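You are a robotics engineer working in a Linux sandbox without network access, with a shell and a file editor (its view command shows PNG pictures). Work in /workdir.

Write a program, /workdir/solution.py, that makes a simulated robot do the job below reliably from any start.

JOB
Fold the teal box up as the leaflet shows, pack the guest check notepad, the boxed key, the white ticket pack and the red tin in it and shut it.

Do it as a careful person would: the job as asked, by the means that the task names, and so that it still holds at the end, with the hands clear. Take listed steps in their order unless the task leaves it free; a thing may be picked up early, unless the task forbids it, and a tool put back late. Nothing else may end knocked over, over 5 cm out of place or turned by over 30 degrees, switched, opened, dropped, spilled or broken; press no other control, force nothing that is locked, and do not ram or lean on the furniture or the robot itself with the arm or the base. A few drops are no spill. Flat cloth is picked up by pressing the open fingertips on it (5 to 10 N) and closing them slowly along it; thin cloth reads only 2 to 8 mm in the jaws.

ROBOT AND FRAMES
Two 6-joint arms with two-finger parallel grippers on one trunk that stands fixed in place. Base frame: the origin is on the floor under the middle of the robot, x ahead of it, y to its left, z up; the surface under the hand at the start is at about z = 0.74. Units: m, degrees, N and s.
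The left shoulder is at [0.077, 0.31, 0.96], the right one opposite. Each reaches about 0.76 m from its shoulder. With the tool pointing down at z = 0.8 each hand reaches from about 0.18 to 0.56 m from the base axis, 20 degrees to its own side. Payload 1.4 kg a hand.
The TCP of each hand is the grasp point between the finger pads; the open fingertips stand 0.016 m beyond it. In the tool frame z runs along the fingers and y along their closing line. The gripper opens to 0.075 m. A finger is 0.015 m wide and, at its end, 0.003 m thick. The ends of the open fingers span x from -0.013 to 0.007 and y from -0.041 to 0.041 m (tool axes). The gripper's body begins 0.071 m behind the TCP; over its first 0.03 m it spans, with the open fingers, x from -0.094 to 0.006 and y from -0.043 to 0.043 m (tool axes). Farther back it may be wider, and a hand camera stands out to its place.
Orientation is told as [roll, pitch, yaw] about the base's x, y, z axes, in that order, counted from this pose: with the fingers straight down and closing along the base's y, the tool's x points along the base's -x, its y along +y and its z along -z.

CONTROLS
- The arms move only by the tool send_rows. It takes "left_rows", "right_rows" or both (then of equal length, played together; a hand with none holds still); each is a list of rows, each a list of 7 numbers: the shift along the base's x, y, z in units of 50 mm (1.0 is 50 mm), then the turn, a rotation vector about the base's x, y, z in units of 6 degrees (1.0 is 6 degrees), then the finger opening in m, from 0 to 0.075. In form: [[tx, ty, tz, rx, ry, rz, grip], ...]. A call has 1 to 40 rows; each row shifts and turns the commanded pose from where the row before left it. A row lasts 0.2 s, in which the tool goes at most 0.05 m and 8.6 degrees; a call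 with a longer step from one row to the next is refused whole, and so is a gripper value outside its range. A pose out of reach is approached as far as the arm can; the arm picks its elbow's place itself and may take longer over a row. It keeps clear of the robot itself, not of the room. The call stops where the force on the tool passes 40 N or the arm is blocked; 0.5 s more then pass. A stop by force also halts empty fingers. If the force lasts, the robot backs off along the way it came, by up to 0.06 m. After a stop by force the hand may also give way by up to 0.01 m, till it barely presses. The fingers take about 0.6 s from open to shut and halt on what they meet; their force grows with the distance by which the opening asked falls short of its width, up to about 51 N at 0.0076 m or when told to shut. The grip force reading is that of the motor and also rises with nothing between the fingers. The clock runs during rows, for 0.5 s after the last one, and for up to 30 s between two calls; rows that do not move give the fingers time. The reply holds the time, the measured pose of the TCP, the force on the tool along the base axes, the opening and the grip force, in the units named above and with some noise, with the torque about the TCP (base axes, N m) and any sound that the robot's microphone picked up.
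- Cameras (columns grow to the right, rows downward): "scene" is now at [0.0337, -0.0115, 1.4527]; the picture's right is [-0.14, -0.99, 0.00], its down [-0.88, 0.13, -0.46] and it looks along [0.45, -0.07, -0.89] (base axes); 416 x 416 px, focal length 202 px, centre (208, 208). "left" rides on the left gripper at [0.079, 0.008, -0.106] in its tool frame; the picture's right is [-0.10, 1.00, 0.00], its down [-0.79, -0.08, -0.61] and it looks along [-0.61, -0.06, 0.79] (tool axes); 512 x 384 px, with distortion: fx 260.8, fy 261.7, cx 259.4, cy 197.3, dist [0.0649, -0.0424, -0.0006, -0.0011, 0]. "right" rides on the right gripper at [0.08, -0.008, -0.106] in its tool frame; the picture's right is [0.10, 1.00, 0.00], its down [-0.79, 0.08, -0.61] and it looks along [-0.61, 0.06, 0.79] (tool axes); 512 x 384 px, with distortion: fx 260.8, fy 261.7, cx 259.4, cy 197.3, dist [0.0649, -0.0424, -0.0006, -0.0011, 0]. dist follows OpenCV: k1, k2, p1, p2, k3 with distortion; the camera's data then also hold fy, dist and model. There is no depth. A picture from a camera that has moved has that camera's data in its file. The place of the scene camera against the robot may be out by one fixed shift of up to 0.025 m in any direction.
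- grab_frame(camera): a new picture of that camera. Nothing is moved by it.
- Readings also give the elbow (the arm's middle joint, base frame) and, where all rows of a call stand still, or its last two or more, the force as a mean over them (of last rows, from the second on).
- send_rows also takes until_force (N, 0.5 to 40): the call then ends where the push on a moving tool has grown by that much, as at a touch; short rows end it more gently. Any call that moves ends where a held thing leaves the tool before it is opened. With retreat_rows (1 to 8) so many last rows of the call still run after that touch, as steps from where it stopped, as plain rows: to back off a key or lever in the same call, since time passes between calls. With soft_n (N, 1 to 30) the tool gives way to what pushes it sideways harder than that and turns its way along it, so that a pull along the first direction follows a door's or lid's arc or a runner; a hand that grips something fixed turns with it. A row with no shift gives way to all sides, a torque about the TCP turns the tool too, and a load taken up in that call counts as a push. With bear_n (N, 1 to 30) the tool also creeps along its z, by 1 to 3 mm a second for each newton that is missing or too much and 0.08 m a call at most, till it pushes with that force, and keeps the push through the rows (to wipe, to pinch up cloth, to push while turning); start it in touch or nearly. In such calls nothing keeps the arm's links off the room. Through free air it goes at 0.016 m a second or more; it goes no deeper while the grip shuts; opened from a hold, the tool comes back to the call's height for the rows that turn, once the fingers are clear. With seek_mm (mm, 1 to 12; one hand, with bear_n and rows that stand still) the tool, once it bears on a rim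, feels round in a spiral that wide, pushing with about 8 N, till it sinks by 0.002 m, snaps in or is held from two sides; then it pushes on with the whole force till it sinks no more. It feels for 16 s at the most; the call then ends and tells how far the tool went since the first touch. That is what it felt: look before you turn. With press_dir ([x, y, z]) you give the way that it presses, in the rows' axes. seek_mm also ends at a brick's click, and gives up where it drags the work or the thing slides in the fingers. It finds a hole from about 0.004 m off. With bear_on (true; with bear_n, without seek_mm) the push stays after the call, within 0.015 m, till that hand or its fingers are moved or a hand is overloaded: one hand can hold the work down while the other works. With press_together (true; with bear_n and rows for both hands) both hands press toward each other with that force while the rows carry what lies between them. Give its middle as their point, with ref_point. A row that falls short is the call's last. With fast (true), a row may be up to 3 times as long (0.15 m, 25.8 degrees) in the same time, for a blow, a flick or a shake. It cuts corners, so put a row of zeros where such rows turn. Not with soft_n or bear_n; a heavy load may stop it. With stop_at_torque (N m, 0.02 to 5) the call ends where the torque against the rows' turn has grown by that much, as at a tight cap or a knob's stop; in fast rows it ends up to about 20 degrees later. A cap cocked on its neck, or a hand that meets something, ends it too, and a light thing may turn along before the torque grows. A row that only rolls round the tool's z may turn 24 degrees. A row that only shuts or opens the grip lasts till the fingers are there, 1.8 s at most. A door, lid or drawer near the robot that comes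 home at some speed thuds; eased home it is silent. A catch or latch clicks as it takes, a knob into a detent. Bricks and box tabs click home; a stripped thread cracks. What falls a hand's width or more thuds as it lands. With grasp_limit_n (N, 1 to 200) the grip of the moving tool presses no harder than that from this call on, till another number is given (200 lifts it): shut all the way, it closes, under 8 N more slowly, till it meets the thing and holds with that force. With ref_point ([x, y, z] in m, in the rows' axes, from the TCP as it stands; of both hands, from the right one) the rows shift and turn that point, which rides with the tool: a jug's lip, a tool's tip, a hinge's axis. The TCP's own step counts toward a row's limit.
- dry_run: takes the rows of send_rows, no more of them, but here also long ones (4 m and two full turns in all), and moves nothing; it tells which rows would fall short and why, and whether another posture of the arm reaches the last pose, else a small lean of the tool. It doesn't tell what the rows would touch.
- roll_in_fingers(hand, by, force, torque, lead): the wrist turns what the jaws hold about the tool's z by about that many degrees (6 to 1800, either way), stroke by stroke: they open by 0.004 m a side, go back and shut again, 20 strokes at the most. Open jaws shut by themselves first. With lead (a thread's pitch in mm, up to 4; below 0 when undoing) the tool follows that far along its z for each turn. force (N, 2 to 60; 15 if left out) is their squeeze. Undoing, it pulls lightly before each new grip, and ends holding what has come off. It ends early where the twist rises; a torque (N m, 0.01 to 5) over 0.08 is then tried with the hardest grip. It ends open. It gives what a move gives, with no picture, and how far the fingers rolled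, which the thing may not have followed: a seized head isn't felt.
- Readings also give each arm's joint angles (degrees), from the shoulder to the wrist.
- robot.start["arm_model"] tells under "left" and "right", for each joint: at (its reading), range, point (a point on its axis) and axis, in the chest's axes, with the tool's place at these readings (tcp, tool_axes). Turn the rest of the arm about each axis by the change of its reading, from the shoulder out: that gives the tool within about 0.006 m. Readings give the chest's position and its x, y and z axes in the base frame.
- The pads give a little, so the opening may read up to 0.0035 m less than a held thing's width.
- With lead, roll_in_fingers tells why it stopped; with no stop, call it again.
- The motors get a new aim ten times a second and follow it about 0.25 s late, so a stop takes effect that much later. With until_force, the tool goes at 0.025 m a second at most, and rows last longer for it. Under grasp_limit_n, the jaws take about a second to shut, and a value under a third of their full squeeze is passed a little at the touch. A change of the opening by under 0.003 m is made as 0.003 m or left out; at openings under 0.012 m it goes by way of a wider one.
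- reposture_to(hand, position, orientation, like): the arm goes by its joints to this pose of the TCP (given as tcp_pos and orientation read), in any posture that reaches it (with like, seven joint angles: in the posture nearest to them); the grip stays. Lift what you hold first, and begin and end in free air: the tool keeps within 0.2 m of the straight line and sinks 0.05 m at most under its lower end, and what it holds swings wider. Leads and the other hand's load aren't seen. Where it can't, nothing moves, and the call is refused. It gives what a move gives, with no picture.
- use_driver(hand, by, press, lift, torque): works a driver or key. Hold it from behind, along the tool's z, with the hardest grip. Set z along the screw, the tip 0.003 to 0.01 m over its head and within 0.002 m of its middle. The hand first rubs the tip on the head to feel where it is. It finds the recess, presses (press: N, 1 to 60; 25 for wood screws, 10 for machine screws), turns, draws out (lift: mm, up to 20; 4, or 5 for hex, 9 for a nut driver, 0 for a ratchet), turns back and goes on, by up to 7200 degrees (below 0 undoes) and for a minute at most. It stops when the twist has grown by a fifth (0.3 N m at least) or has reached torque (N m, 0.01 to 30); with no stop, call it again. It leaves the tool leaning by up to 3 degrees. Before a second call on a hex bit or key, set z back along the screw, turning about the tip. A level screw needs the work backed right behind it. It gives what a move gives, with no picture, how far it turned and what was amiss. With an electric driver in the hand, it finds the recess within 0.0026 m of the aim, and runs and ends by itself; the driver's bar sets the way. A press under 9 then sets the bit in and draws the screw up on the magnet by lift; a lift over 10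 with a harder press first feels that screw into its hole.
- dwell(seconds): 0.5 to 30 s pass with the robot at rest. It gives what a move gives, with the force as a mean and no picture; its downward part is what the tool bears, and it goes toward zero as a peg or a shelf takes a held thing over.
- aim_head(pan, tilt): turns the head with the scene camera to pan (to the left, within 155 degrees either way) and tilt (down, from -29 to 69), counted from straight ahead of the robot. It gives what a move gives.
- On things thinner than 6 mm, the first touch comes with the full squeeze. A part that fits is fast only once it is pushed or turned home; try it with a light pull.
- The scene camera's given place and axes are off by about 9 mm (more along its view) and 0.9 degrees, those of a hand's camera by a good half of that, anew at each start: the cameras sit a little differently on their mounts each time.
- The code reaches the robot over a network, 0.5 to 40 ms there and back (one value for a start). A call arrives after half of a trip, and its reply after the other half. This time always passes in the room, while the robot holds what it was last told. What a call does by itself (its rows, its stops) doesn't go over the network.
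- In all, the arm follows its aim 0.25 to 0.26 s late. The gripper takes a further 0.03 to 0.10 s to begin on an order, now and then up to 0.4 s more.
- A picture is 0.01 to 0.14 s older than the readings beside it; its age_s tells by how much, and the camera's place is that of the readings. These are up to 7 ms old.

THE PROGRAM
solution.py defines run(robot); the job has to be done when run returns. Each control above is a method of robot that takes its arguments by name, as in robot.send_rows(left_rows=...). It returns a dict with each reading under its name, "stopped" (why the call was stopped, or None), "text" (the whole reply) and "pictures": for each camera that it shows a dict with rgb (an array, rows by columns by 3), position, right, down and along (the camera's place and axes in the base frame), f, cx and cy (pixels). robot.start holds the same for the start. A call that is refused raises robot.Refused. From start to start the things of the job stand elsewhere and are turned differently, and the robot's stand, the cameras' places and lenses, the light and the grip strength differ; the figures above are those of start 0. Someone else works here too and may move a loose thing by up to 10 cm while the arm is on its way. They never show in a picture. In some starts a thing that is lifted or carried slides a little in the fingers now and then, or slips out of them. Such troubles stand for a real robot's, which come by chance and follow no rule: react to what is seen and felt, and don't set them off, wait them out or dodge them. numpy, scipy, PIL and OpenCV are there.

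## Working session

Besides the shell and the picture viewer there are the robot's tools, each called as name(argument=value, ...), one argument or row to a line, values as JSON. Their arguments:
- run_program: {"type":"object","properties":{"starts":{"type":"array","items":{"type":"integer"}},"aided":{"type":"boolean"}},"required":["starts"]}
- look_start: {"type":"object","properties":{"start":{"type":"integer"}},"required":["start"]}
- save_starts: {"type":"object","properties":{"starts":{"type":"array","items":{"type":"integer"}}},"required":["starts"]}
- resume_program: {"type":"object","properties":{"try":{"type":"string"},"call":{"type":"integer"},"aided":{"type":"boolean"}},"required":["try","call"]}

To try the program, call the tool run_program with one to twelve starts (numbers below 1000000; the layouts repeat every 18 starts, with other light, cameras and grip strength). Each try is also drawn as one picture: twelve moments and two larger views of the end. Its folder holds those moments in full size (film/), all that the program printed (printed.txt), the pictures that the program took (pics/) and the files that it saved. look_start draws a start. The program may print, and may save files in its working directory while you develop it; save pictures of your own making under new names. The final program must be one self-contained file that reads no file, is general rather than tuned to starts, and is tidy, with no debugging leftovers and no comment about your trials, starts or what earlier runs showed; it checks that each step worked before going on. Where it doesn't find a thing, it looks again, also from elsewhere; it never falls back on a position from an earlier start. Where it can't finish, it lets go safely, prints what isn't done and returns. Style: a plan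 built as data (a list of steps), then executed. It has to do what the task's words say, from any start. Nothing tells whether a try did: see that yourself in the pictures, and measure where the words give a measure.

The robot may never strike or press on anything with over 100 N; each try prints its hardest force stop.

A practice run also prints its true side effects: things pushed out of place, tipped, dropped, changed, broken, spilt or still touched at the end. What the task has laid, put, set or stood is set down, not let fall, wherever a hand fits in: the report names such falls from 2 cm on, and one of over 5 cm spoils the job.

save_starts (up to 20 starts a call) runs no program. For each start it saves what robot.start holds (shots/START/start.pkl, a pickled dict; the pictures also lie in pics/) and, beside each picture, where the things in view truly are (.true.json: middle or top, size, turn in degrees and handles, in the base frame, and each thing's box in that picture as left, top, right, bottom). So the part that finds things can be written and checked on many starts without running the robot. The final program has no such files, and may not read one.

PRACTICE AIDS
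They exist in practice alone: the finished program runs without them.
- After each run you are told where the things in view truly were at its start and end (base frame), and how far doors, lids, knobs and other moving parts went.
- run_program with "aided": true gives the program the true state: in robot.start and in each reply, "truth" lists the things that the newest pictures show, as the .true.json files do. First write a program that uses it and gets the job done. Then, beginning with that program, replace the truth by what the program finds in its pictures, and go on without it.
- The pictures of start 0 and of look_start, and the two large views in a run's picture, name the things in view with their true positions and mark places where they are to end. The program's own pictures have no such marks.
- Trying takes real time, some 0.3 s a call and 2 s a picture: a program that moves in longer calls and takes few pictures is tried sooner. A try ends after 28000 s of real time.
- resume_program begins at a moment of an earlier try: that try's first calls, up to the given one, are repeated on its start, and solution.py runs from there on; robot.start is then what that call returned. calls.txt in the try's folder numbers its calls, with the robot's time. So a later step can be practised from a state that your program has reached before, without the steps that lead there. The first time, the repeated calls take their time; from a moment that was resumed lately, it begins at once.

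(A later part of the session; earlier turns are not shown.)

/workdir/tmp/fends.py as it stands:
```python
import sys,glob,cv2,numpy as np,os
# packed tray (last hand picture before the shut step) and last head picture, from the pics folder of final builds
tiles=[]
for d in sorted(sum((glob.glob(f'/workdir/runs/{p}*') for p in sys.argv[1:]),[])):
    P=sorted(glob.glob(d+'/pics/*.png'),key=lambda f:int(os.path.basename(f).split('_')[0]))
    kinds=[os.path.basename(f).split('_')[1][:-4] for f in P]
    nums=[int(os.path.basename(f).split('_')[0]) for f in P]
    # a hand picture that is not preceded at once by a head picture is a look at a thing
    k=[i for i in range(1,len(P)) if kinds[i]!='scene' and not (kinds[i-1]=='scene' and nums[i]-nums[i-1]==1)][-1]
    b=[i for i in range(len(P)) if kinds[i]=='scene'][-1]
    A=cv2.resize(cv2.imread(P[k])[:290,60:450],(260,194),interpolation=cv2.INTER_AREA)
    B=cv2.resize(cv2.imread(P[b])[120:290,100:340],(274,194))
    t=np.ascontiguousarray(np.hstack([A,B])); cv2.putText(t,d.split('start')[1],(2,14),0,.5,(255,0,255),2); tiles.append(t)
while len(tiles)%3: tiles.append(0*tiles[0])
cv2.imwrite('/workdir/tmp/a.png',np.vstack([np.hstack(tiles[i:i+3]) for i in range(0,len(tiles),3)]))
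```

```bash
cd /workdir && cmp solution.py old/final114.py && echo same && python3 tmp/fends.py 114_ && ls runs | tail -15
```

```text
same
111_start3047
112_start3047
113_start3047
114_start3048
114_start3049
114_start3050
114_start3051
114_start3052
114_start3053
114_start3054
114_start3055
114_start3056
114_start3057
114_start3065
114_start3083
```

View /workdir/tmp/a.png

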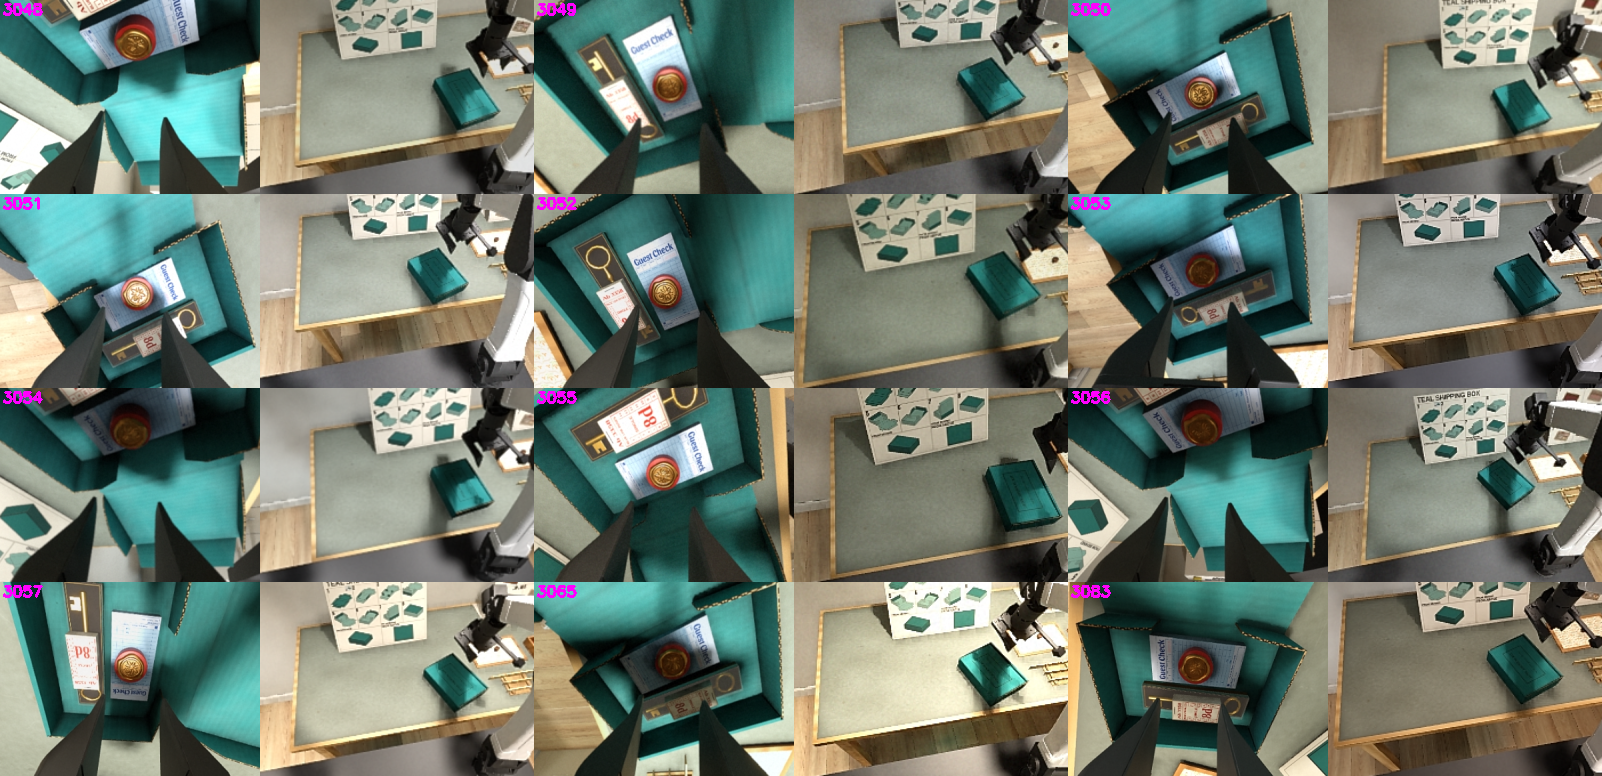

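run_program(
  starts=[3058,3059,3060,3061,3062,3063,3064,3076,3077,3078,3079,3080],
)

```text
start 3058: the program ran to its end; ended at 1201 s after 670 calls; force stops 0; side effects: none; picture: runs/115_start3058/film.png
truly, at the start (base frame, m): teal box middle [0.43, -0.277, 0.741], turned 15.0 degrees; guest check notepad middle [0.46, 0.153, 0.748], turned -28.0 degrees; teal box inside top [0.43, -0.276, 0.742], turned 15.0 degrees; boxed key middle [0.333, 0.161, 0.748], turned -73.0 degrees; white ticket pack middle [0.551, 0.19, 0.748], turned 160.0 degrees; red tin middle [0.67, 0.078, 0.748], turned 168.0 degrees; teal box left lid wing middle [0.263, -0.11, 0.741], turned to 0.0 degrees (shut 90.0, open 0.0); teal box lid middle [0.378, -0.083, 0.741], turned to 0.0 degrees (shut 90.0, open 0.0); teal box lid flap middle [0.354, 0.008, 0.741], turned to -0.0 degrees (shut 90.0, open 0.0); teal box back wall middle [0.404, -0.178, 0.741], turned to -0.0 degrees (shut 90.0, open 0.0); teal box left back ear middle [0.28, -0.212, 0.741], turned to 0.0 degrees (shut 90.0, open 0.0); teal box right lid wing middle [0.492, -0.049, 0.741], turned to 0.0 degrees (shut 90.0, open 0.0); teal box left side middle [0.306, -0.31, 0.741], turned to 0.0 degrees (shut 90.0, open 0.0); teal box right back ear middle [0.528, -0.146, 0.741], turned to 0.0 degrees (shut 90.0, open 0.0); teal box right side middle [0.554, -0.244, 0.741], turned to 0.0 degrees (shut 90.0, open 0.0); teal box front wall middle [0.457, -0.376, 0.741], turned to -0.0 degrees (shut 90.0, open 0.0)
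truly, at the end (base frame, m): red tin middle [0.369, -0.348, 0.766], turned 105.0 degrees; teal box left lid wing middle [0.283, -0.394, 0.772], turned to 94.0 degrees (shut 90.0, open 0.0); teal box left side middle [0.279, -0.397, 0.769], turned to 89.6 degrees (shut 90.0, open 0.0); teal box wall top middle [0.391, -0.45, 0.796], turned to 88.5 degrees (shut 90.0, open 0.0); teal box lid middle [0.377, -0.374, 0.793], turned to 94.2 degrees (shut 90.0, open 0.0); teal box inner wall middle [0.391, -0.448, 0.769], turned to 90.7 degrees (shut 90.0, open 0.0); teal box front wall middle [0.392, -0.453, 0.769], turned to 89.5 degrees (shut 90.0, open 0.0); teal box lid flap middle [0.39, -0.444, 0.767], turned to 85.7 degrees (shut 90.0, open 0.0); teal box back wall middle [0.365, -0.305, 0.769], turned to 87.9 degrees (shut 90.0, open 0.0); short divider middle [0.316, -0.675, 0.755], turned -90.0 degrees; teal box right side middle [0.478, -0.361, 0.769], turned to 89.6 degrees (shut 90.0, open 0.0); short divider middle [0.35, -0.675, 0.755], turned -90.0 degrees; divider rest middle [0.35, -0.675, 0.746], turned -90.0 degrees; long divider middle [0.384, -0.675, 0.755], turned -90.0 degrees; keepsake box lid middle [0.52, -0.658, 0.756], turned -90.0 degrees
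truly, parts that move: teal box left lid wing turns from 90 (shut) to 0 (open) degrees: 0 at the start, 0 to 158.4 on the way, 94 at the end; teal box lid turns from 90 (shut) to 0 (open) degrees: 0 at the start, -1.9 to 94.2 on the way, 94.2 at the end; teal box lid flap turns from 90 (shut) to 0 (open) degrees: -0 at the start, -0 to 109.3 on the way, 85.7 at the end; teal box back wall turns from 90 (shut) to 0 (open) degrees: -0 at the start, -0.9 to 90.4 on the way, 87.9 at the end; teal box left back ear turns from 90 (shut) to 0 (open) degrees: 0 at the start, -11 to 152.8 on the way, 83.8 at the end; teal box right lid wing turns from 90 (shut) to 0 (open) degrees: 0 at the start, 0 to 154.5 on the way, 92 at the end; teal box left side turns from 90 (shut) to 0 (open) degrees: 0 at the start, 0 to 143.2 on the way, 89.6 at the end; teal box right back ear turns from 90 (shut) to 0 (open) degrees: 0 at the start, -11.5 to 151.3 on the way, 88.2 at the end
The box is folded, packed and shut.

start 3059: the program ran to its end; ended at 1131 s after 641 calls; force stops 0; side effects: none; picture: runs/115_start3059/film.png
truly, at the start (base frame, m): teal box middle [0.402, -0.272, 0.741], turned 18.0 degrees; guest check notepad middle [0.433, 0.203, 0.748], turned -15.0 degrees; teal box inside top [0.402, -0.271, 0.742], turned 18.0 degrees; boxed key middle [0.321, 0.165, 0.748], turned -65.0 degrees; white ticket pack middle [0.567, 0.214, 0.748], turned -99.0 degrees; red tin middle [0.553, 0.074, 0.748], turned 68.0 degrees; teal box lid flap middle [0.311, 0.008, 0.741], turned to -0.0 degrees (shut 90.0, open 0.0); teal box left lid wing middle [0.226, -0.114, 0.741], turned to 0.0 degrees (shut 90.0, open 0.0); teal box lid middle [0.34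, -0.081, 0.741], turned to -0.0 degrees (shut 90.0, open 0.0); teal box left back ear middle [0.249, -0.215, 0.741], turned to 0.0 degrees (shut 90.0, open 0.0); teal box right lid wing middle [0.452, -0.041, 0.741], turned to 0.0 degrees (shut 90.0, open 0.0); teal box back wall middle [0.371, -0.175, 0.741], turned to -0.0 degrees (shut 90.0, open 0.0); teal box left side middle [0.28, -0.312, 0.741], turned to 0.0 degrees (shut 90.0, open 0.0); teal box right back ear middle [0.493, -0.136, 0.741], turned to 0.0 degrees (shut 90.0, open 0.0); teal box right side middle [0.524, -0.233, 0.741], turned to 0.0 degrees (shut 90.0, open 0.0); teal box left front ear middle [0.311, -0.408, 0.741], turned to -0.0 degrees (shut 90.0, open 0.0)
truly, at the end (base frame, m): white ticket pack middle [0.394, -0.398, 0.766], turned 111.0 degrees; teal box left lid wing middle [0.297, -0.406, 0.773], turned to 94.3 degrees (shut 90.0, open 0.0); teal box left side middle [0.293, -0.41, 0.769], turned to 89.4 degrees (shut 90.0, open 0.0); teal box lid middle [0.385, -0.369, 0.794], turned to 93.4 degrees (shut 90.0, open 0.0); teal box wall top middle [0.413, -0.441, 0.796], turned to 87.7 degrees (shut 90.0, open 0.0); teal box lid flap middle [0.411, -0.435, 0.769], turned to 86.6 degrees (shut 90.0, open 0.0); teal box inner wall middle [0.412, -0.439, 0.769], turned to 91.5 degrees (shut 90.0, open 0.0); teal box front wall middle [0.414, -0.444, 0.769], turned to 89.5 degrees (shut 90.0, open 0.0); teal box back wall middle [0.36, -0.303, 0.769], turned to 87.9 degrees (shut 90.0, open 0.0); short divider middle [0.316, -0.625, 0.755], turned -90.0 degrees; short divider middle [0.35, -0.625, 0.755], turned -90.0 degrees; divider rest middle [0.35, -0.625, 0.746], turned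 -90.0 degrees; long divider middle [0.384, -0.625, 0.755], turned -90.0 degrees; teal box right side middle [0.482, -0.337, 0.769], turned to 89.4 degrees (shut 90.0, open 0.0); keepsake box lid middle [0.52, -0.608, 0.756], turned -90.0 degrees
truly, parts that move: teal box lid flap turns from 90 (shut) to 0 (open) degrees: -0 at the start, -0.1 to 112.6 on the way, 86.6 at the end; teal box left lid wing turns from 90 (shut) to 0 (open) degrees: 0 at the start, 0 to 158.8 on the way, 94.3 at the end; teal box lid turns from 90 (shut) to 0 (open) degrees: -0 at the start, -1.7 to 93.4 on the way, 93.4 at the end; teal box left back ear turns from 90 (shut) to 0 (open) degrees: 0 at the start, -8 to 152.4 on the way, 84 at the end; teal box right lid wing turns from 90 (shut) to 0 (open) degrees: 0 at the start, 0 to 157.5 on the way, 91.8 at the end; teal box back wall turns from 90 (shut) to 0 (open) degrees: -0 at the start, -0.3 to 90.4 on the way, 87.9 at the end; teal box left side turns from 90 (shut) to 0 (open) degrees: 0 at the start, 0 to 141.8 on the way, 89.4 at the end; teal box right back ear turns from 90 (shut) to 0 (open) degrees: 0 at the start, -11.6 to 150.7 on the way, 87.9 at the end
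The box is folded, packed and shut.

start 3060: the program ran to its end; ended at 1215 s after 677 calls; force stops 1, the hardest at 40 N; side effects: none; picture: runs/115_start3060/film.png
truly, at the start (base frame, m): teal box middle [0.442, -0.293, 0.741], turned -3.0 degrees; guest check notepad middle [0.525, 0.176, 0.748], turned 109.0 degrees; teal box inside top [0.442, -0.292, 0.742], turned -3.0 degrees; boxed key middle [0.41, 0.143, 0.748], turned -101.0 degrees; white ticket pack middle [0.635, 0.149, 0.748], turned 20.0 degrees; red tin middle [0.408, 0.257, 0.748], turned 173.0 degrees; teal box left lid wing middle [0.332, -0.084, 0.741], turned to 0.0 degrees (shut 90.0, open 0.0); teal box left back ear middle [0.318, -0.186, 0.741], turned to 0.0 degrees (shut 90.0, open 0.0); teal box lid middle [0.451, -0.093, 0.741], turned to 0.0 degrees (shut 90.0, open 0.0); teal box back wall middle [0.446, -0.191, 0.741], turned to -0.0 degrees (shut 90.0, open 0.0); teal box left side middle [0.313, -0.288, 0.741], turned to 0.0 degrees (shut 90.0, open 0.0); teal box lid flap middle [0.455, 0.001, 0.741], turned to -0.0 degrees (shut 90.0, open 0.0); teal box right lid wing middle [0.57, -0.095, 0.741], turned to 0.0 degrees (shut 90.0, open 0.0); teal box right back ear middle [0.575, -0.198, 0.741], turned to 0.0 degrees (shut 90.0, open 0.0); teal box left front ear middle [0.309, -0.389, 0.741], turned to -0.0 degrees (shut 90.0, open 0.0); teal box front wall middle [0.437, -0.396, 0.741], turned to -0.0 degrees (shut 90.0, open 0.0)
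truly, at the end (base frame, m): red tin middle [0.413, -0.304, 0.766], turned -147.0 degrees; teal box left lid wing middle [0.338, -0.371, 0.773], turned to 95.5 degrees (shut 90.0, open 0.0); teal box left side middle [0.333, -0.375, 0.769], turned to 89.4 degrees (shut 90.0, open 0.0); teal box wall top middle [0.456, -0.4, 0.796], turned to 86.3 degrees (shut 90.0, open 0.0); teal box lid middle [0.424, -0.329, 0.794], turned to 93.0 degrees (shut 90.0, open 0.0); teal box inner wall middle [0.454, -0.398, 0.769], turned to 93.0 degrees (shut 90.0, open 0.0); teal box front wall middle [0.456, -0.402, 0.769], turned to 89.5 degrees (shut 90.0, open 0.0); short divider middle [0.366, -0.625, 0.755], turned -90.0 degrees; teal box back wall middle [0.395, -0.265, 0.769], turned to 88.5 degrees (shut 90.0, open 0.0); short divider middle [0.4, -0.625, 0.755], turned -90.0 degrees; divider rest middle [0.4, -0.625, 0.746], turned -90.0 degrees; long divider middle [0.434, -0.625, 0.755], turned -90.0 degrees; teal box right side middle [0.518, -0.293, 0.769], turned to 89.4 degrees (shut 90.0, open 0.0); keepsake box lid middle [0.57, -0.608, 0.756], turned -90.0 degrees
truly, parts that move: teal box left lid wing turns from 90 (shut) to 0 (open) degrees: 0 at the start, 0 to 161.1 on the way, 95.5 at the end; teal box left back ear turns from 90 (shut) to 0 (open) degrees: 0 at the start, -25.4 to 152.5 on the way, 88.8 at the end; teal box lid turns from 90 (shut) to 0 (open) degrees: 0 at the start, -1.3 to 93 on the way, 93 at the end; teal box back wall turns from 90 (shut) to 0 (open) degrees: -0 at the start, -1.3 to 90.4 on the way, 88.5 at the end; teal box left side turns from 90 (shut) to 0 (open) degrees: 0 at the start, 0 to 148.2 on the way, 89.4 at the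 end; teal box lid flap turns from 90 (shut) to 0 (open) degrees: -0 at the start, -0 to 115.9 on the way, 87 at the end; teal box right lid wing turns from 90 (shut) to 0 (open) degrees: 0 at the start, 0 to 160 on the way, 94.6 at the end; teal box right back ear turns from 90 (shut) to 0 (open) degrees: 0 at the start, -9.3 to 150.3 on the way, 90 at the end
The box is folded, packed and shut.

start 3061: the program ran to its end; ended at 1389 s after 798 calls; force stops 0; side effects: none; picture: runs/115_start3061/film.png
truly, at the start (base frame, m): teal box middle [0.343, -0.285, 0.741], turned 16.0 degrees; guest check notepad middle [0.361, 0.087, 0.749], turned -176.0 degrees; teal box inside top [0.342, -0.284, 0.742], turned 16.0 degrees; boxed key middle [0.237, 0.056, 0.75], turned -81.0 degrees; white ticket pack middle [0.497, 0.046, 0.748], turned 26.0 degrees; red tin middle [0.491, -0.046, 0.748], turned -142.0 degrees; teal box lid flap middle [0.26, -0.001, 0.741], turned to -0.0 degrees (shut 90.0, open 0.0); teal box lid middle [0.287, -0.092, 0.741], turned to -0.0 degrees (shut 90.0, open 0.0); teal box back wall middle [0.314, -0.187, 0.741], turned to -0.0 degrees (shut 90.0, open 0.0); teal box right lid wing middle [0.4, -0.055, 0.741], turned to 0.0 degrees (shut 90.0, open 0.0); teal box left back ear middle [0.191, -0.223, 0.741], turned to 0.0 degrees (shut 90.0, open 0.0); teal box left lid wing middle [0.171, -0.122, 0.741], turned to 0.0 degrees (shut 90.0, open 0.0); teal box right back ear middle [0.437, -0.152, 0.741], turned to 0.0 degrees (shut 90.0, open 0.0); teal box left side middle [0.219, -0.321, 0.741], turned to -0.0 degrees (shut 90.0, open 0.0); teal box right side middle [0.466, -0.249, 0.741], turned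 to 0.0 degrees (shut 90.0, open 0.0); teal box front wall middle [0.371, -0.383, 0.741], turned to -0.0 degrees (shut 90.0, open 0.0)
truly, at the end (base frame, m): white ticket pack middle [0.357, -0.425, 0.766], turned -79.0 degrees; teal box left lid wing middle [0.256, -0.417, 0.773], turned to 92.0 degrees (shut 90.0, open 0.0); teal box left side middle [0.252, -0.42, 0.769], turned to 89.5 degrees (shut 90.0, open 0.0); teal box wall top middle [0.365, -0.474, 0.796], turned to 88.3 degrees (shut 90.0, open 0.0); teal box lid middle [0.351, -0.397, 0.794], turned to 93.5 degrees (shut 90.0, open 0.0); teal box lid flap middle [0.364, -0.467, 0.769], turned to 86.5 degrees (shut 90.0, open 0.0); teal box inner wall middle [0.364, -0.471, 0.769], turned to 91.0 degrees (shut 90.0, open 0.0); teal box front wall middle [0.365, -0.476, 0.769], turned to 89.5 degrees (shut 90.0, open 0.0); teal box back wall middle [0.339, -0.328, 0.769], turned to 87.9 degrees (shut 90.0, open 0.0); teal box right lid wing middle [0.446, -0.383, 0.773], turned to 95.7 degrees (shut 90.0, open 0.0); teal box right side middle [0.452, -0.385, 0.769], turned to 89.5 degrees (shut 90.0, open 0.0); short divider middle [0.266, -0.725, 0.755], turned -90.0 degrees; short divider middle [0.3, -0.725, 0.755], turned -90.0 degrees; long divider middle [0.334, -0.725, 0.755], turned -90.0 degrees; divider rest middle [0.3, -0.725, 0.746], turned -90.0 degrees; keepsake box lid middle [0.47, -0.708, 0.756], turned -90.0 degrees
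truly, parts that move: teal box lid flap turns from 90 (shut) to 0 (open) degrees: -0 at the start, -0.1 to 107.5 on the way, 86.5 at the end; teal box lid turns from 90 (shut) to 0 (open) degrees: -0 at the start, -1.6 to 93.5 on the way, 93.5 at the end; teal box back wall turns from 90 (shut) to 0 (open) degrees: -0 at the start, -0.7 to 90.4 on the way, 87.9 at the end; teal box right lid wing turns from 90 (shut) to 0 (open) degrees: 0 at the start, 0 to 161.1 on the way, 95.7 at the end; teal box left back ear turns from 90 (shut) to 0 (open) degrees: 0 at the start, -9.6 to 152.3 on the way, 88.6 at the end; teal box left lid wing turns from 90 (shut) to 0 (open) degrees: 0 at the start, 0 to 155.6 on the way, 92 at the end; teal box right back ear turns from 90 (shut) to 0 (open) degrees: 0 at the start, -15.8 to 147.8 on the way, 83.9 at the end; teal box left side turns from 90 (shut) to 0 (open) degrees: -0 at the start, -0 to 148.8 on the way, 89.5 at the end
The box is folded, packed and shut.

start 3062: the program ran to its end; ended at 1470 s after 806 calls; force stops 0; side effects: none; picture: runs/115_start3062/film.png
truly, at the start (base frame, m): teal box middle [0.429, -0.271, 0.741], turned 21.0 degrees; guest check notepad middle [0.491, 0.124, 0.748], turned 7.0 degrees; teal box inside top [0.428, -0.27, 0.742], turned 21.0 degrees; boxed key middle [0.373, 0.098, 0.749], turned 131.0 degrees; white ticket pack middle [0.574, 0.023, 0.748], turned 139.0 degrees; red tin middle [0.671, 0.031, 0.748], turned -118.0 degrees; teal box lid flap middle [0.325, 0.006, 0.741], turned to -0.0 degrees (shut 90.0, open 0.0); teal box left lid wing middle [0.246, -0.121, 0.741], turned to -0.0 degrees (shut 90.0, open 0.0); teal box left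 back ear middle [0.273, -0.221, 0.741], turned to 0.0 degrees (shut 90.0, open 0.0); teal box lid middle [0.358, -0.083, 0.741], turned to -0.0 degrees (shut 90.0, open 0.0); teal box back wall middle [0.393, -0.175, 0.741], turned to -0.0 degrees (shut 90.0, open 0.0); teal box right lid wing middle [0.468, -0.038, 0.741], turned to 0.0 degrees (shut 90.0, open 0.0); teal box left side middle [0.308, -0.316, 0.741], turned to -0.0 degrees (shut 90.0, open 0.0); teal box right back ear middle [0.513, -0.131, 0.741], turned to 0.0 degrees (shut 90.0, open 0.0); teal box right side middle [0.549, -0.226, 0.741], turned to 0.0 degrees (shut 90.0, open 0.0); teal box left front ear middle [0.344, -0.411, 0.741], turned to -0.0 degrees (shut 90.0, open 0.0)
truly, at the end (base frame, m): red tin middle [0.411, -0.327, 0.766], turned -94.0 degrees; teal box left lid wing middle [0.326, -0.381, 0.775], turned to 94.7 degrees (shut 90.0, open 0.0); teal box left side middle [0.321, -0.384, 0.769], turned to 89.3 degrees (shut 90.0, open 0.0); teal box wall top middle [0.438, -0.427, 0.796], turned to 86.2 degrees (shut 90.0, open 0.0); teal box lid middle [0.417, -0.352, 0.796], turned to 91.8 degrees (shut 90.0, open 0.0); teal box inner wall middle [0.437, -0.424, 0.769], turned to 93.0 degrees (shut 90.0, open 0.0); teal box front wall middle [0.439, -0.429, 0.769], turned to 89.5 degrees (shut 90.0, open 0.0); teal box back wall middle [0.399, -0.284, 0.769], turned to 87.8 degrees (shut 90.0, open 0.0); short divider middle [0.366, -0.675, 0.755], turned -90.0 degrees; short divider middle [0.4, -0.675, 0.755], turned -90.0 degrees; divider rest middle [0.4, -0.675, 0.746], turned -90.0 degrees; teal box right side middle [0.516, -0.33, 0.769], turned to 89.3 degrees (shut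 90.0, open 0.0); long divider middle [0.434, -0.675, 0.755], turned -90.0 degrees
truly, parts that move: teal box lid flap turns from 90 (shut) to 0 (open) degrees: -0 at the start, -0.1 to 119.9 on the way, 88.1 at the end; teal box left lid wing turns from 90 (shut) to 0 (open) degrees: -0 at the start, -0 to 159.7 on the way, 94.7 at the end; teal box left back ear turns from 90 (shut) to 0 (open) degrees: 0 at the start, -16.3 to 152.2 on the way, 88.6 at the end; teal box lid turns from 90 (shut) to 0 (open) degrees: -0 at the start, -1.1 to 91.8 on the way, 91.8 at the end; teal box back wall turns from 90 (shut) to 0 (open) degrees: -0 at the start, -0.6 to 90.4 on the way, 87.8 at the end; teal box right lid wing turns from 90 (shut) to 0 (open) degrees: 0 at the start, 0 to 159 on the way, 94.9 at the end; teal box left side turns from 90 (shut) to 0 (open) degrees: -0 at the start, -0 to 145.2 on the way, 89.3 at the end; teal box right back ear turns from 90 (shut) to 0 (open) degrees: 0 at the start, -9.9 to 151.5 on the way, 88.3 at the end
The box is folded, packed and shut.

start 3063: the program ran to its end; ended at 1228 s after 689 calls; force stops 0; side effects: none; picture: runs/115_start3063/film.png
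truly, at the start (base frame, m): teal box middle [0.401, -0.252, 0.741], turned 6.0 degrees; guest check notepad middle [0.553, 0.141, 0.748], turned -83.0 degrees; teal box inside top [0.401, -0.251, 0.742], turned 6.0 degrees; boxed key middle [0.367, 0.183, 0.748], turned -108.0 degrees; white ticket pack middle [0.571, 0.24, 0.748], turned 32.0 degrees; red tin middle [0.51, 0.055, 0.748], turned -13.0 degrees; teal box left back ear middle [0.262, -0.165, 0.741], turned to 0.0 degrees (shut 90.0, open 0.0); teal box left lid wing middle [0.26, -0.062, 0.741], turned to 0.0 degrees (shut 90.0, open 0.0); teal box back wall middle [0.39, -0.15, 0.741], turned to -0.0 degrees (shut 90.0, open 0.0); teal box lid middle [0.379, -0.052, 0.741], turned to 0.0 degrees (shut 90.0, open 0.0); teal box lid flap middle [0.369, 0.042, 0.741], turned to -0.0 degrees (shut 90.0, open 0.0); teal box left side middle [0.273, -0.266, 0.741], turned to 0.0 degrees (shut 90.0, open 0.0); teal box right back ear middle [0.517, -0.137, 0.741], turned to 0.0 degrees (shut 90.0, open 0.0); teal box right lid wing middle [0.497, -0.036, 0.741], turned to 0.0 degrees (shut 90.0, open 0.0); teal box left front ear middle [0.284, -0.367, 0.741], turned to -0.0 degrees (shut 90.0, open 0.0); teal box front wall middle [0.412, -0.353, 0.741], turned to -0.0 degrees (shut 90.0, open 0.0)
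truly, at the end (base frame, m): white ticket pack middle [0.344, -0.412, 0.766], turned -87.0 degrees; teal box wall top middle [0.343, -0.462, 0.796], turned to 85.2 degrees (shut 90.0, open 0.0); teal box left lid wing middle [0.247, -0.389, 0.775], turned to 96.2 degrees (shut 90.0, open 0.0); teal box lid middle [0.342, -0.383, 0.796], turned to 92.2 degrees (shut 90.0, open 0.0); teal box left side middle [0.241, -0.391, 0.769], turned to 89.3 degrees (shut 90.0, open 0.0); teal box lid flap middle [0.343, -0.455, 0.772], turned to 87.7 degrees (shut 90.0, open 0.0); teal box inner wall middle [0.343, -0.459, 0.769], turned to 94.0 degrees (shut 90.0, open 0.0); teal box front wall middle [0.343, -0.464, 0.769], turned to 89.5 degrees (shut 90.0, open 0.0); teal box back wall middle [0.341, -0.313, 0.769], turned to 87.8 degrees (shut 90.0, open 0.0); teal box right front ear middle [0.415, -0.46, 0.769], turned to 89.6 degrees (shut 90.0, open 0.0); short divider middle [0.266, -0.625, 0.755], turned -90.0 degrees; short divider middle [0.3, -0.625, 0.755], turned -90.0 degrees; teal box right side middle [0.443, -0.387, 0.769], turned to 89.3 degrees (shut 90.0, open 0.0); long divider middle [0.334, -0.625, 0.755], turned -90.0 degrees; divider rest middle [0.3, -0.625, 0.746], turned -90.0 degrees; keepsake box lid middle [0.47, -0.608, 0.756], turned -90.0 degrees
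truly, parts that move: teal box left back ear turns from 90 (shut) to 0 (open) degrees: 0 at the start, -4.1 to 152.2 on the way, 88.5 at the end; teal box left lid wing turns from 90 (shut) to 0 (open) degrees: 0 at the start, 0 to 162 on the way, 96.2 at the end; teal box back wall turns from 90 (shut) to 0 (open) degrees: -0 at the start, -1.5 to 90.4 on the way, 87.8 at the end; teal box lid turns from 90 (shut) to 0 (open) degrees: 0 at the start, -2.3 to 92.2 on the way, 92.2 at the end; teal box lid flap turns from 90 (shut) to 0 (open) degrees: -0 at the start, -0.1 to 111.9 on the way, 87.7 at the end; teal box left side turns from 90 (shut) to 0 (open) degrees: 0 at the start, 0 to 140.1 on the way, 89.3 at the end; teal box right back ear turns from 90 (shut) to 0 (open) degrees: 0 at the start, -8.9 to 140.9 on the way, 90 at the end; teal box right lid wing turns from 90 (shut) to 0 (open) degrees: 0 at the start, 0 to 157.8 on the way, 94.1 at the end
The box is folded, packed and shut.

start 3064: the program ran to its end; ended at 1098 s after 625 calls; force stops 0; side effects: none; picture: runs/115_start3064/film.png
truly, at the start (base frame, m): teal box middle [0.395, -0.255, 0.741], turned -18.0 degrees; guest check notepad middle [0.473, 0.194, 0.748], turned 6.0 degrees; teal box inside top [0.395, -0.254, 0.742], turned -18.0 degrees; boxed key middle [0.368, 0.236, 0.748], turned 102.0 degrees; white ticket pack middle [0.542, 0.299, 0.748], turned -84.0 degrees; red tin middle [0.565, 0.092, 0.748], turned -35.0 degrees; teal box left back ear middle [0.304, -0.119, 0.741], turned to 0.0 degrees (shut 90.0, open 0.0); teal box left lid wing middle [0.345, -0.024, 0.741], turned to 0.0 degrees (shut 90.0, open 0.0); teal box back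 wall middle [0.426, -0.158, 0.741], turned to -0.0 degrees (shut 90.0, open 0.0); teal box lid middle [0.457, -0.064, 0.741], turned to 0.0 degrees (shut 90.0, open 0.0); teal box left side middle [0.272, -0.215, 0.741], turned to 0.0 degrees (shut 90.0, open 0.0); teal box lid flap middle [0.486, 0.026, 0.741], turned to -0.0 degrees (shut 90.0, open 0.0); teal box right lid wing middle [0.571, -0.098, 0.741], turned to 0.0 degrees (shut 90.0, open 0.0); teal box left front ear middle [0.241, -0.312, 0.741], turned to -0.0 degrees (shut 90.0, open 0.0); teal box right back ear middle [0.548, -0.198, 0.741], turned to 0.0 degrees (shut 90.0, open 0.0); teal box front wall middle [0.363, -0.352, 0.741], turned to -0.0 degrees (shut 90.0, open 0.0)
truly, at the end (base frame, m): red tin middle [0.415, -0.27, 0.766], turned -80.0 degrees; teal box left lid wing middle [0.346, -0.343, 0.773], turned to 95.2 degrees (shut 90.0, open 0.0); teal box left side middle [0.342, -0.347, 0.769], turned to 89.4 degrees (shut 90.0, open 0.0); short divider middle [0.316, -0.575, 0.755], turned -90.0 degrees; short divider middle [0.35, -0.575, 0.755], turned -90.0 degrees; divider rest middle [0.35, -0.575, 0.746], turned -90.0 degrees; long divider middle [0.384, -0.575, 0.755], turned -90.0 degrees; teal box wall top middle [0.466, -0.361, 0.796], turned to 87.8 degrees (shut 90.0, open 0.0); teal box lid middle [0.427, -0.293, 0.795], turned to 92.5 degrees (shut 90.0, open 0.0); teal box lid flap middle [0.463, -0.355, 0.77], turned to 87.6 degrees (shut 90.0, open 0.0); teal box inner wall middle [0.464, -0.358, 0.769], turned to 91.4 degrees (shut 90.0, open 0.0); teal box front wall middle [0.467, -0.362, 0.769], turned to 89.5 degrees (shut 90.0, open 0.0); teal box back wall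 middle [0.393, -0.232, 0.769], turned to 88.7 degrees (shut 90.0, open 0.0); keepsake box lid middle [0.52, -0.558, 0.756], turned -90.0 degrees; teal box right back ear middle [0.456, -0.199, 0.768], turned to 89.6 degrees (shut 90.0, open 0.0); teal box right side middle [0.517, -0.248, 0.769], turned to 91.3 degrees (shut 90.0, open 0.0)
truly, parts that move: teal box left back ear turns from 90 (shut) to 0 (open) degrees: 0 at the start, -17.1 to 152.5 on the way, 88.8 at the end; teal box left lid wing turns from 90 (shut) to 0 (open) degrees: 0 at the start, 0 to 160.3 on the way, 95.2 at the end; teal box back wall turns from 90 (shut) to 0 (open) degrees: -0 at the start, -0.4 to 90.4 on the way, 88.7 at the end; teal box lid turns from 90 (shut) to 0 (open) degrees: 0 at the start, -1.4 to 92.5 on the way, 92.5 at the end; teal box left side turns from 90 (shut) to 0 (open) degrees: 0 at the start, 0 to 148.1 on the way, 89.4 at the end; teal box lid flap turns from 90 (shut) to 0 (open) degrees: -0 at the start, -0.1 to 116 on the way, 87.6 at the end; teal box right lid wing turns from 90 (shut) to 0 (open) degrees: 0 at the start, 0 to 156.7 on the way, 93.6 at the end; teal box left front ear turns from 90 (shut) to 0 (open) degrees: -0 at the start, -16.7 to 152.5 on the way, 89.6 at the end
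The box is folded, packed and shut.

start 3076: the program ran to its end; ended at 1416 s after 803 calls; force stops 0; side effects: none; picture: runs/115_start3076/film.png
truly, at the start (base frame, m): teal box middle [0.43, -0.277, 0.741], turned 15.0 degrees; guest check notepad middle [0.46, 0.153, 0.748], turned -28.0 degrees; teal box inside top [0.43, -0.276, 0.742], turned 15.0 degrees; boxed key middle [0.333, 0.161, 0.748], turned -73.0 degrees; white ticket pack middle [0.551, 0.19, 0.748], turned 160.0 degrees; red tin middle [0.67, 0.078, 0.748], turned 168.0 degrees; teal box lid flap middle [0.354, 0.008, 0.741], turned to -0.0 degrees (shut 90.0, open 0.0); teal box left lid wing middle [0.263, -0.11, 0.741], turned to 0.0 degrees (shut 90.0, open 0.0); teal box left back ear middle [0.28, -0.212, 0.741], turned to 0.0 degrees (shut 90.0, open 0.0); teal box lid middle [0.378, -0.083, 0.741], turned to 0.0 degrees (shut 90.0, open 0.0); teal box back wall middle [0.404, -0.178, 0.741], turned to -0.0 degrees (shut 90.0, open 0.0); teal box left side middle [0.306, -0.31, 0.741], turned to 0.0 degrees (shut 90.0, open 0.0); teal box right lid wing middle [0.492, -0.049, 0.741], turned to 0.0 degrees (shut 90.0, open 0.0); teal box right back ear middle [0.528, -0.146, 0.741], turned to 0.0 degrees (shut 90.0, open 0.0); teal box right side middle [0.554, -0.244, 0.741], turned to 0.0 degrees (shut 90.0, open 0.0); teal box left front ear middle [0.332, -0.408, 0.741], turned to -0.0 degrees (shut 90.0, open 0.0)
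truly, at the end (base frame, m): red tin middle [0.417, -0.328, 0.766], turned 25.0 degrees; teal box left lid wing middle [0.34, -0.393, 0.774], turned to 95.4 degrees (shut 90.0, open 0.0); teal box left side middle [0.335, -0.397, 0.769], turned to 89.4 degrees (shut 90.0, open 0.0); teal box lid middle [0.428, -0.356, 0.795], turned to 92.6 degrees (shut 90.0, open 0.0); teal box wall top middle [0.455, -0.429, 0.796], turned to 87.4 degrees (shut 90.0, open 0.0); teal box lid flap middle [0.453, -0.423, 0.771], turned to 87.3 degrees (shut 90.0, open 0.0); teal box inner wall middle [0.454, -0.426, 0.769], turned to 91.9 degrees (shut 90.0, open 0.0); teal box front wall middle [0.456, -0.431, 0.769], turned to 89.5 degrees (shut 90.0, open 0.0); teal box back wall middle [0.403, -0.29, 0.769], turned to 87.9 degrees (shut 90.0, open 0.0); short divider middle [0.316, -0.675, 0.755], turned -90.0 degrees; short divider middle [0.35, -0.675, 0.755], turned -90.0 degrees; divider rest middle [0.35, -0.675, 0.746], turned -90.0 degrees; long divider middle [0.384, -0.675, 0.755], turned -90.0 degrees; teal box right front ear middle [0.523, -0.404, 0.769], turned to 89.6 degrees (shut 90.0, open 0.0); teal box right back ear middle [0.472, -0.268, 0.769], turned to 89.6 degrees (shut 90.0, open 0.0); teal box right lid wing middle [0.52, -0.325, 0.774], turned to 90.7 degrees (shut 90.0, open 0.0)
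truly, parts that move: teal box lid flap turns from 90 (shut) to 0 (open) degrees: -0 at the start, -0 to 117.4 on the way, 87.3 at the end; teal box left lid wing turns from 90 (shut) to 0 (open) degrees: 0 at the start, 0 to 160.6 on the way, 95.4 at the end; teal box left back ear turns from 90 (shut) to 0 (open) degrees: 0 at the start, -6.5 to 152.6 on the way, 88.8 at the end; teal box lid turns from 90 (shut) to 0 (open) degrees: 0 at the start, -1.6 to 92.6 on the way, 92.6 at the end; teal box back wall turns from 90 (shut) to 0 (open) degrees: -0 at the start, -0.8 to 90.4 on the way, 87.9 at the end; teal box left side turns from 90 (shut) to 0 (open) degrees: 0 at the start, 0 to 141.3 on the way, 89.4 at the end; teal box right lid wing turns from 90 (shut) to 0 (open) degrees: 0 at the start, 0 to 152.9 on the way, 90.7 at the end; teal box right back ear turns from 90 (shut) to 0 (open) degrees: 0 at the start, -11.7 to 151.3 on the way, 89.6 at the end
The box is folded, packed and shut.

start 3077: the program ran to its end; ended at 1204 s after 681 calls; force stops 1, the hardest at 40 N; side effects: none; picture: runs/115_start3077/film.png
truly, at the start (base frame, m): teal box middle [0.402, -0.272, 0.741], turned 18.0 degrees; guest check notepad middle [0.433, 0.203, 0.748], turned -15.0 degrees; teal box inside top [0.402, -0.271, 0.742], turned 18.0 degrees; boxed key middle [0.321, 0.165, 0.748], turned -65.0 degrees; white ticket pack middle [0.567, 0.214, 0.748], turned -99.0 degrees; red tin middle [0.553, 0.074, 0.748], turned 68.0 degrees; teal box back wall middle [0.371, -0.175, 0.741], turned to -0.0 degrees (shut 90.0, open 0.0); teal box lid middle [0.34, -0.081, 0.741], turned to -0.0 degrees (shut 90.0, open 0.0); teal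 box left back ear middle [0.249, -0.215, 0.741], turned to 0.0 degrees (shut 90.0, open 0.0); teal box right back ear middle [0.493, -0.136, 0.741], turned to 0.0 degrees (shut 90.0, open 0.0); teal box left lid wing middle [0.226, -0.114, 0.741], turned to 0.0 degrees (shut 90.0, open 0.0); teal box right lid wing middle [0.452, -0.041, 0.741], turned to 0.0 degrees (shut 90.0, open 0.0); teal box lid flap middle [0.311, 0.008, 0.741], turned to -0.0 degrees (shut 90.0, open 0.0); teal box left side middle [0.28, -0.312, 0.741], turned to 0.0 degrees (shut 90.0, open 0.0); teal box right side middle [0.524, -0.233, 0.741], turned to 0.0 degrees (shut 90.0, open 0.0); teal box front wall middle [0.433, -0.37, 0.741], turned to -0.0 degrees (shut 90.0, open 0.0)
truly, at the end (base frame, m): white ticket pack middle [0.448, -0.367, 0.766], turned 109.0 degrees; red tin middle [0.424, -0.317, 0.766], turned 96.0 degrees; teal box left lid wing middle [0.346, -0.378, 0.774], turned to 96.1 degrees (shut 90.0, open 0.0); teal box left side middle [0.341, -0.382, 0.769], turned to 89.3 degrees (shut 90.0, open 0.0); teal box lid middle [0.434, -0.342, 0.795], turned to 92.5 degrees (shut 90.0, open 0.0); teal box wall top middle [0.461, -0.416, 0.796], turned to 88.3 degrees (shut 90.0, open 0.0); short divider middle [0.316, -0.625, 0.755], turned -90.0 degrees; short divider middle [0.35, -0.625, 0.755], turned -90.0 degrees; teal box lid flap middle [0.459, -0.41, 0.772], turned to 87.4 degrees (shut 90.0, open 0.0); teal box inner wall middle [0.46, -0.413, 0.769], turned to 91.0 degrees (shut 90.0, open 0.0); teal box front wall middle [0.462, -0.418, 0.769], turned to 89.5 degrees (shut 90.0, open 0.0); divider rest middle [0.35, -0.625, 0.746], turned -90.0 degrees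; long divider middle [0.384, -0.625, 0.755], turned -90.0 degrees; teal box back wall middle [0.41, -0.277, 0.769], turned to 87.9 degrees (shut 90.0, open 0.0); teal box right side middle [0.531, -0.313, 0.769], turned to 89.3 degrees (shut 90.0, open 0.0); keepsake box lid middle [0.52, -0.608, 0.756], turned -90.0 degrees
truly, parts that move: teal box back wall turns from 90 (shut) to 0 (open) degrees: -0 at the start, -0.6 to 90.4 on the way, 87.9 at the end; teal box lid turns from 90 (shut) to 0 (open) degrees: -0 at the start, -1.4 to 92.5 on the way, 92.5 at the end; teal box left back ear turns from 90 (shut) to 0 (open) degrees: 0 at the start, -8 to 153 on the way, 89.1 at the end; teal box right back ear turns from 90 (shut) to 0 (open) degrees: 0 at the start, -6.8 to 152.2 on the way, 84.2 at the end; teal box left lid wing turns from 90 (shut) to 0 (open) degrees: 0 at the start, 0 to 161.7 on the way, 96.1 at the end; teal box right lid wing turns from 90 (shut) to 0 (open) degrees: 0 at the start, 0 to 158.2 on the way, 94 at the end; teal box lid flap turns from 90 (shut) to 0 (open) degrees: -0 at the start, -0.1 to 115.3 on the way, 87.4 at the end; teal box left side turns from 90 (shut) to 0 (open) degrees: 0 at the start, 0 to 141.8 on the way, 89.3 at the end
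The box is folded, packed and shut.

start 3078: the program ran to its end; ended at 1239 s after 717 calls; force stops 0; side effects: none; picture: runs/115_start3078/film.png
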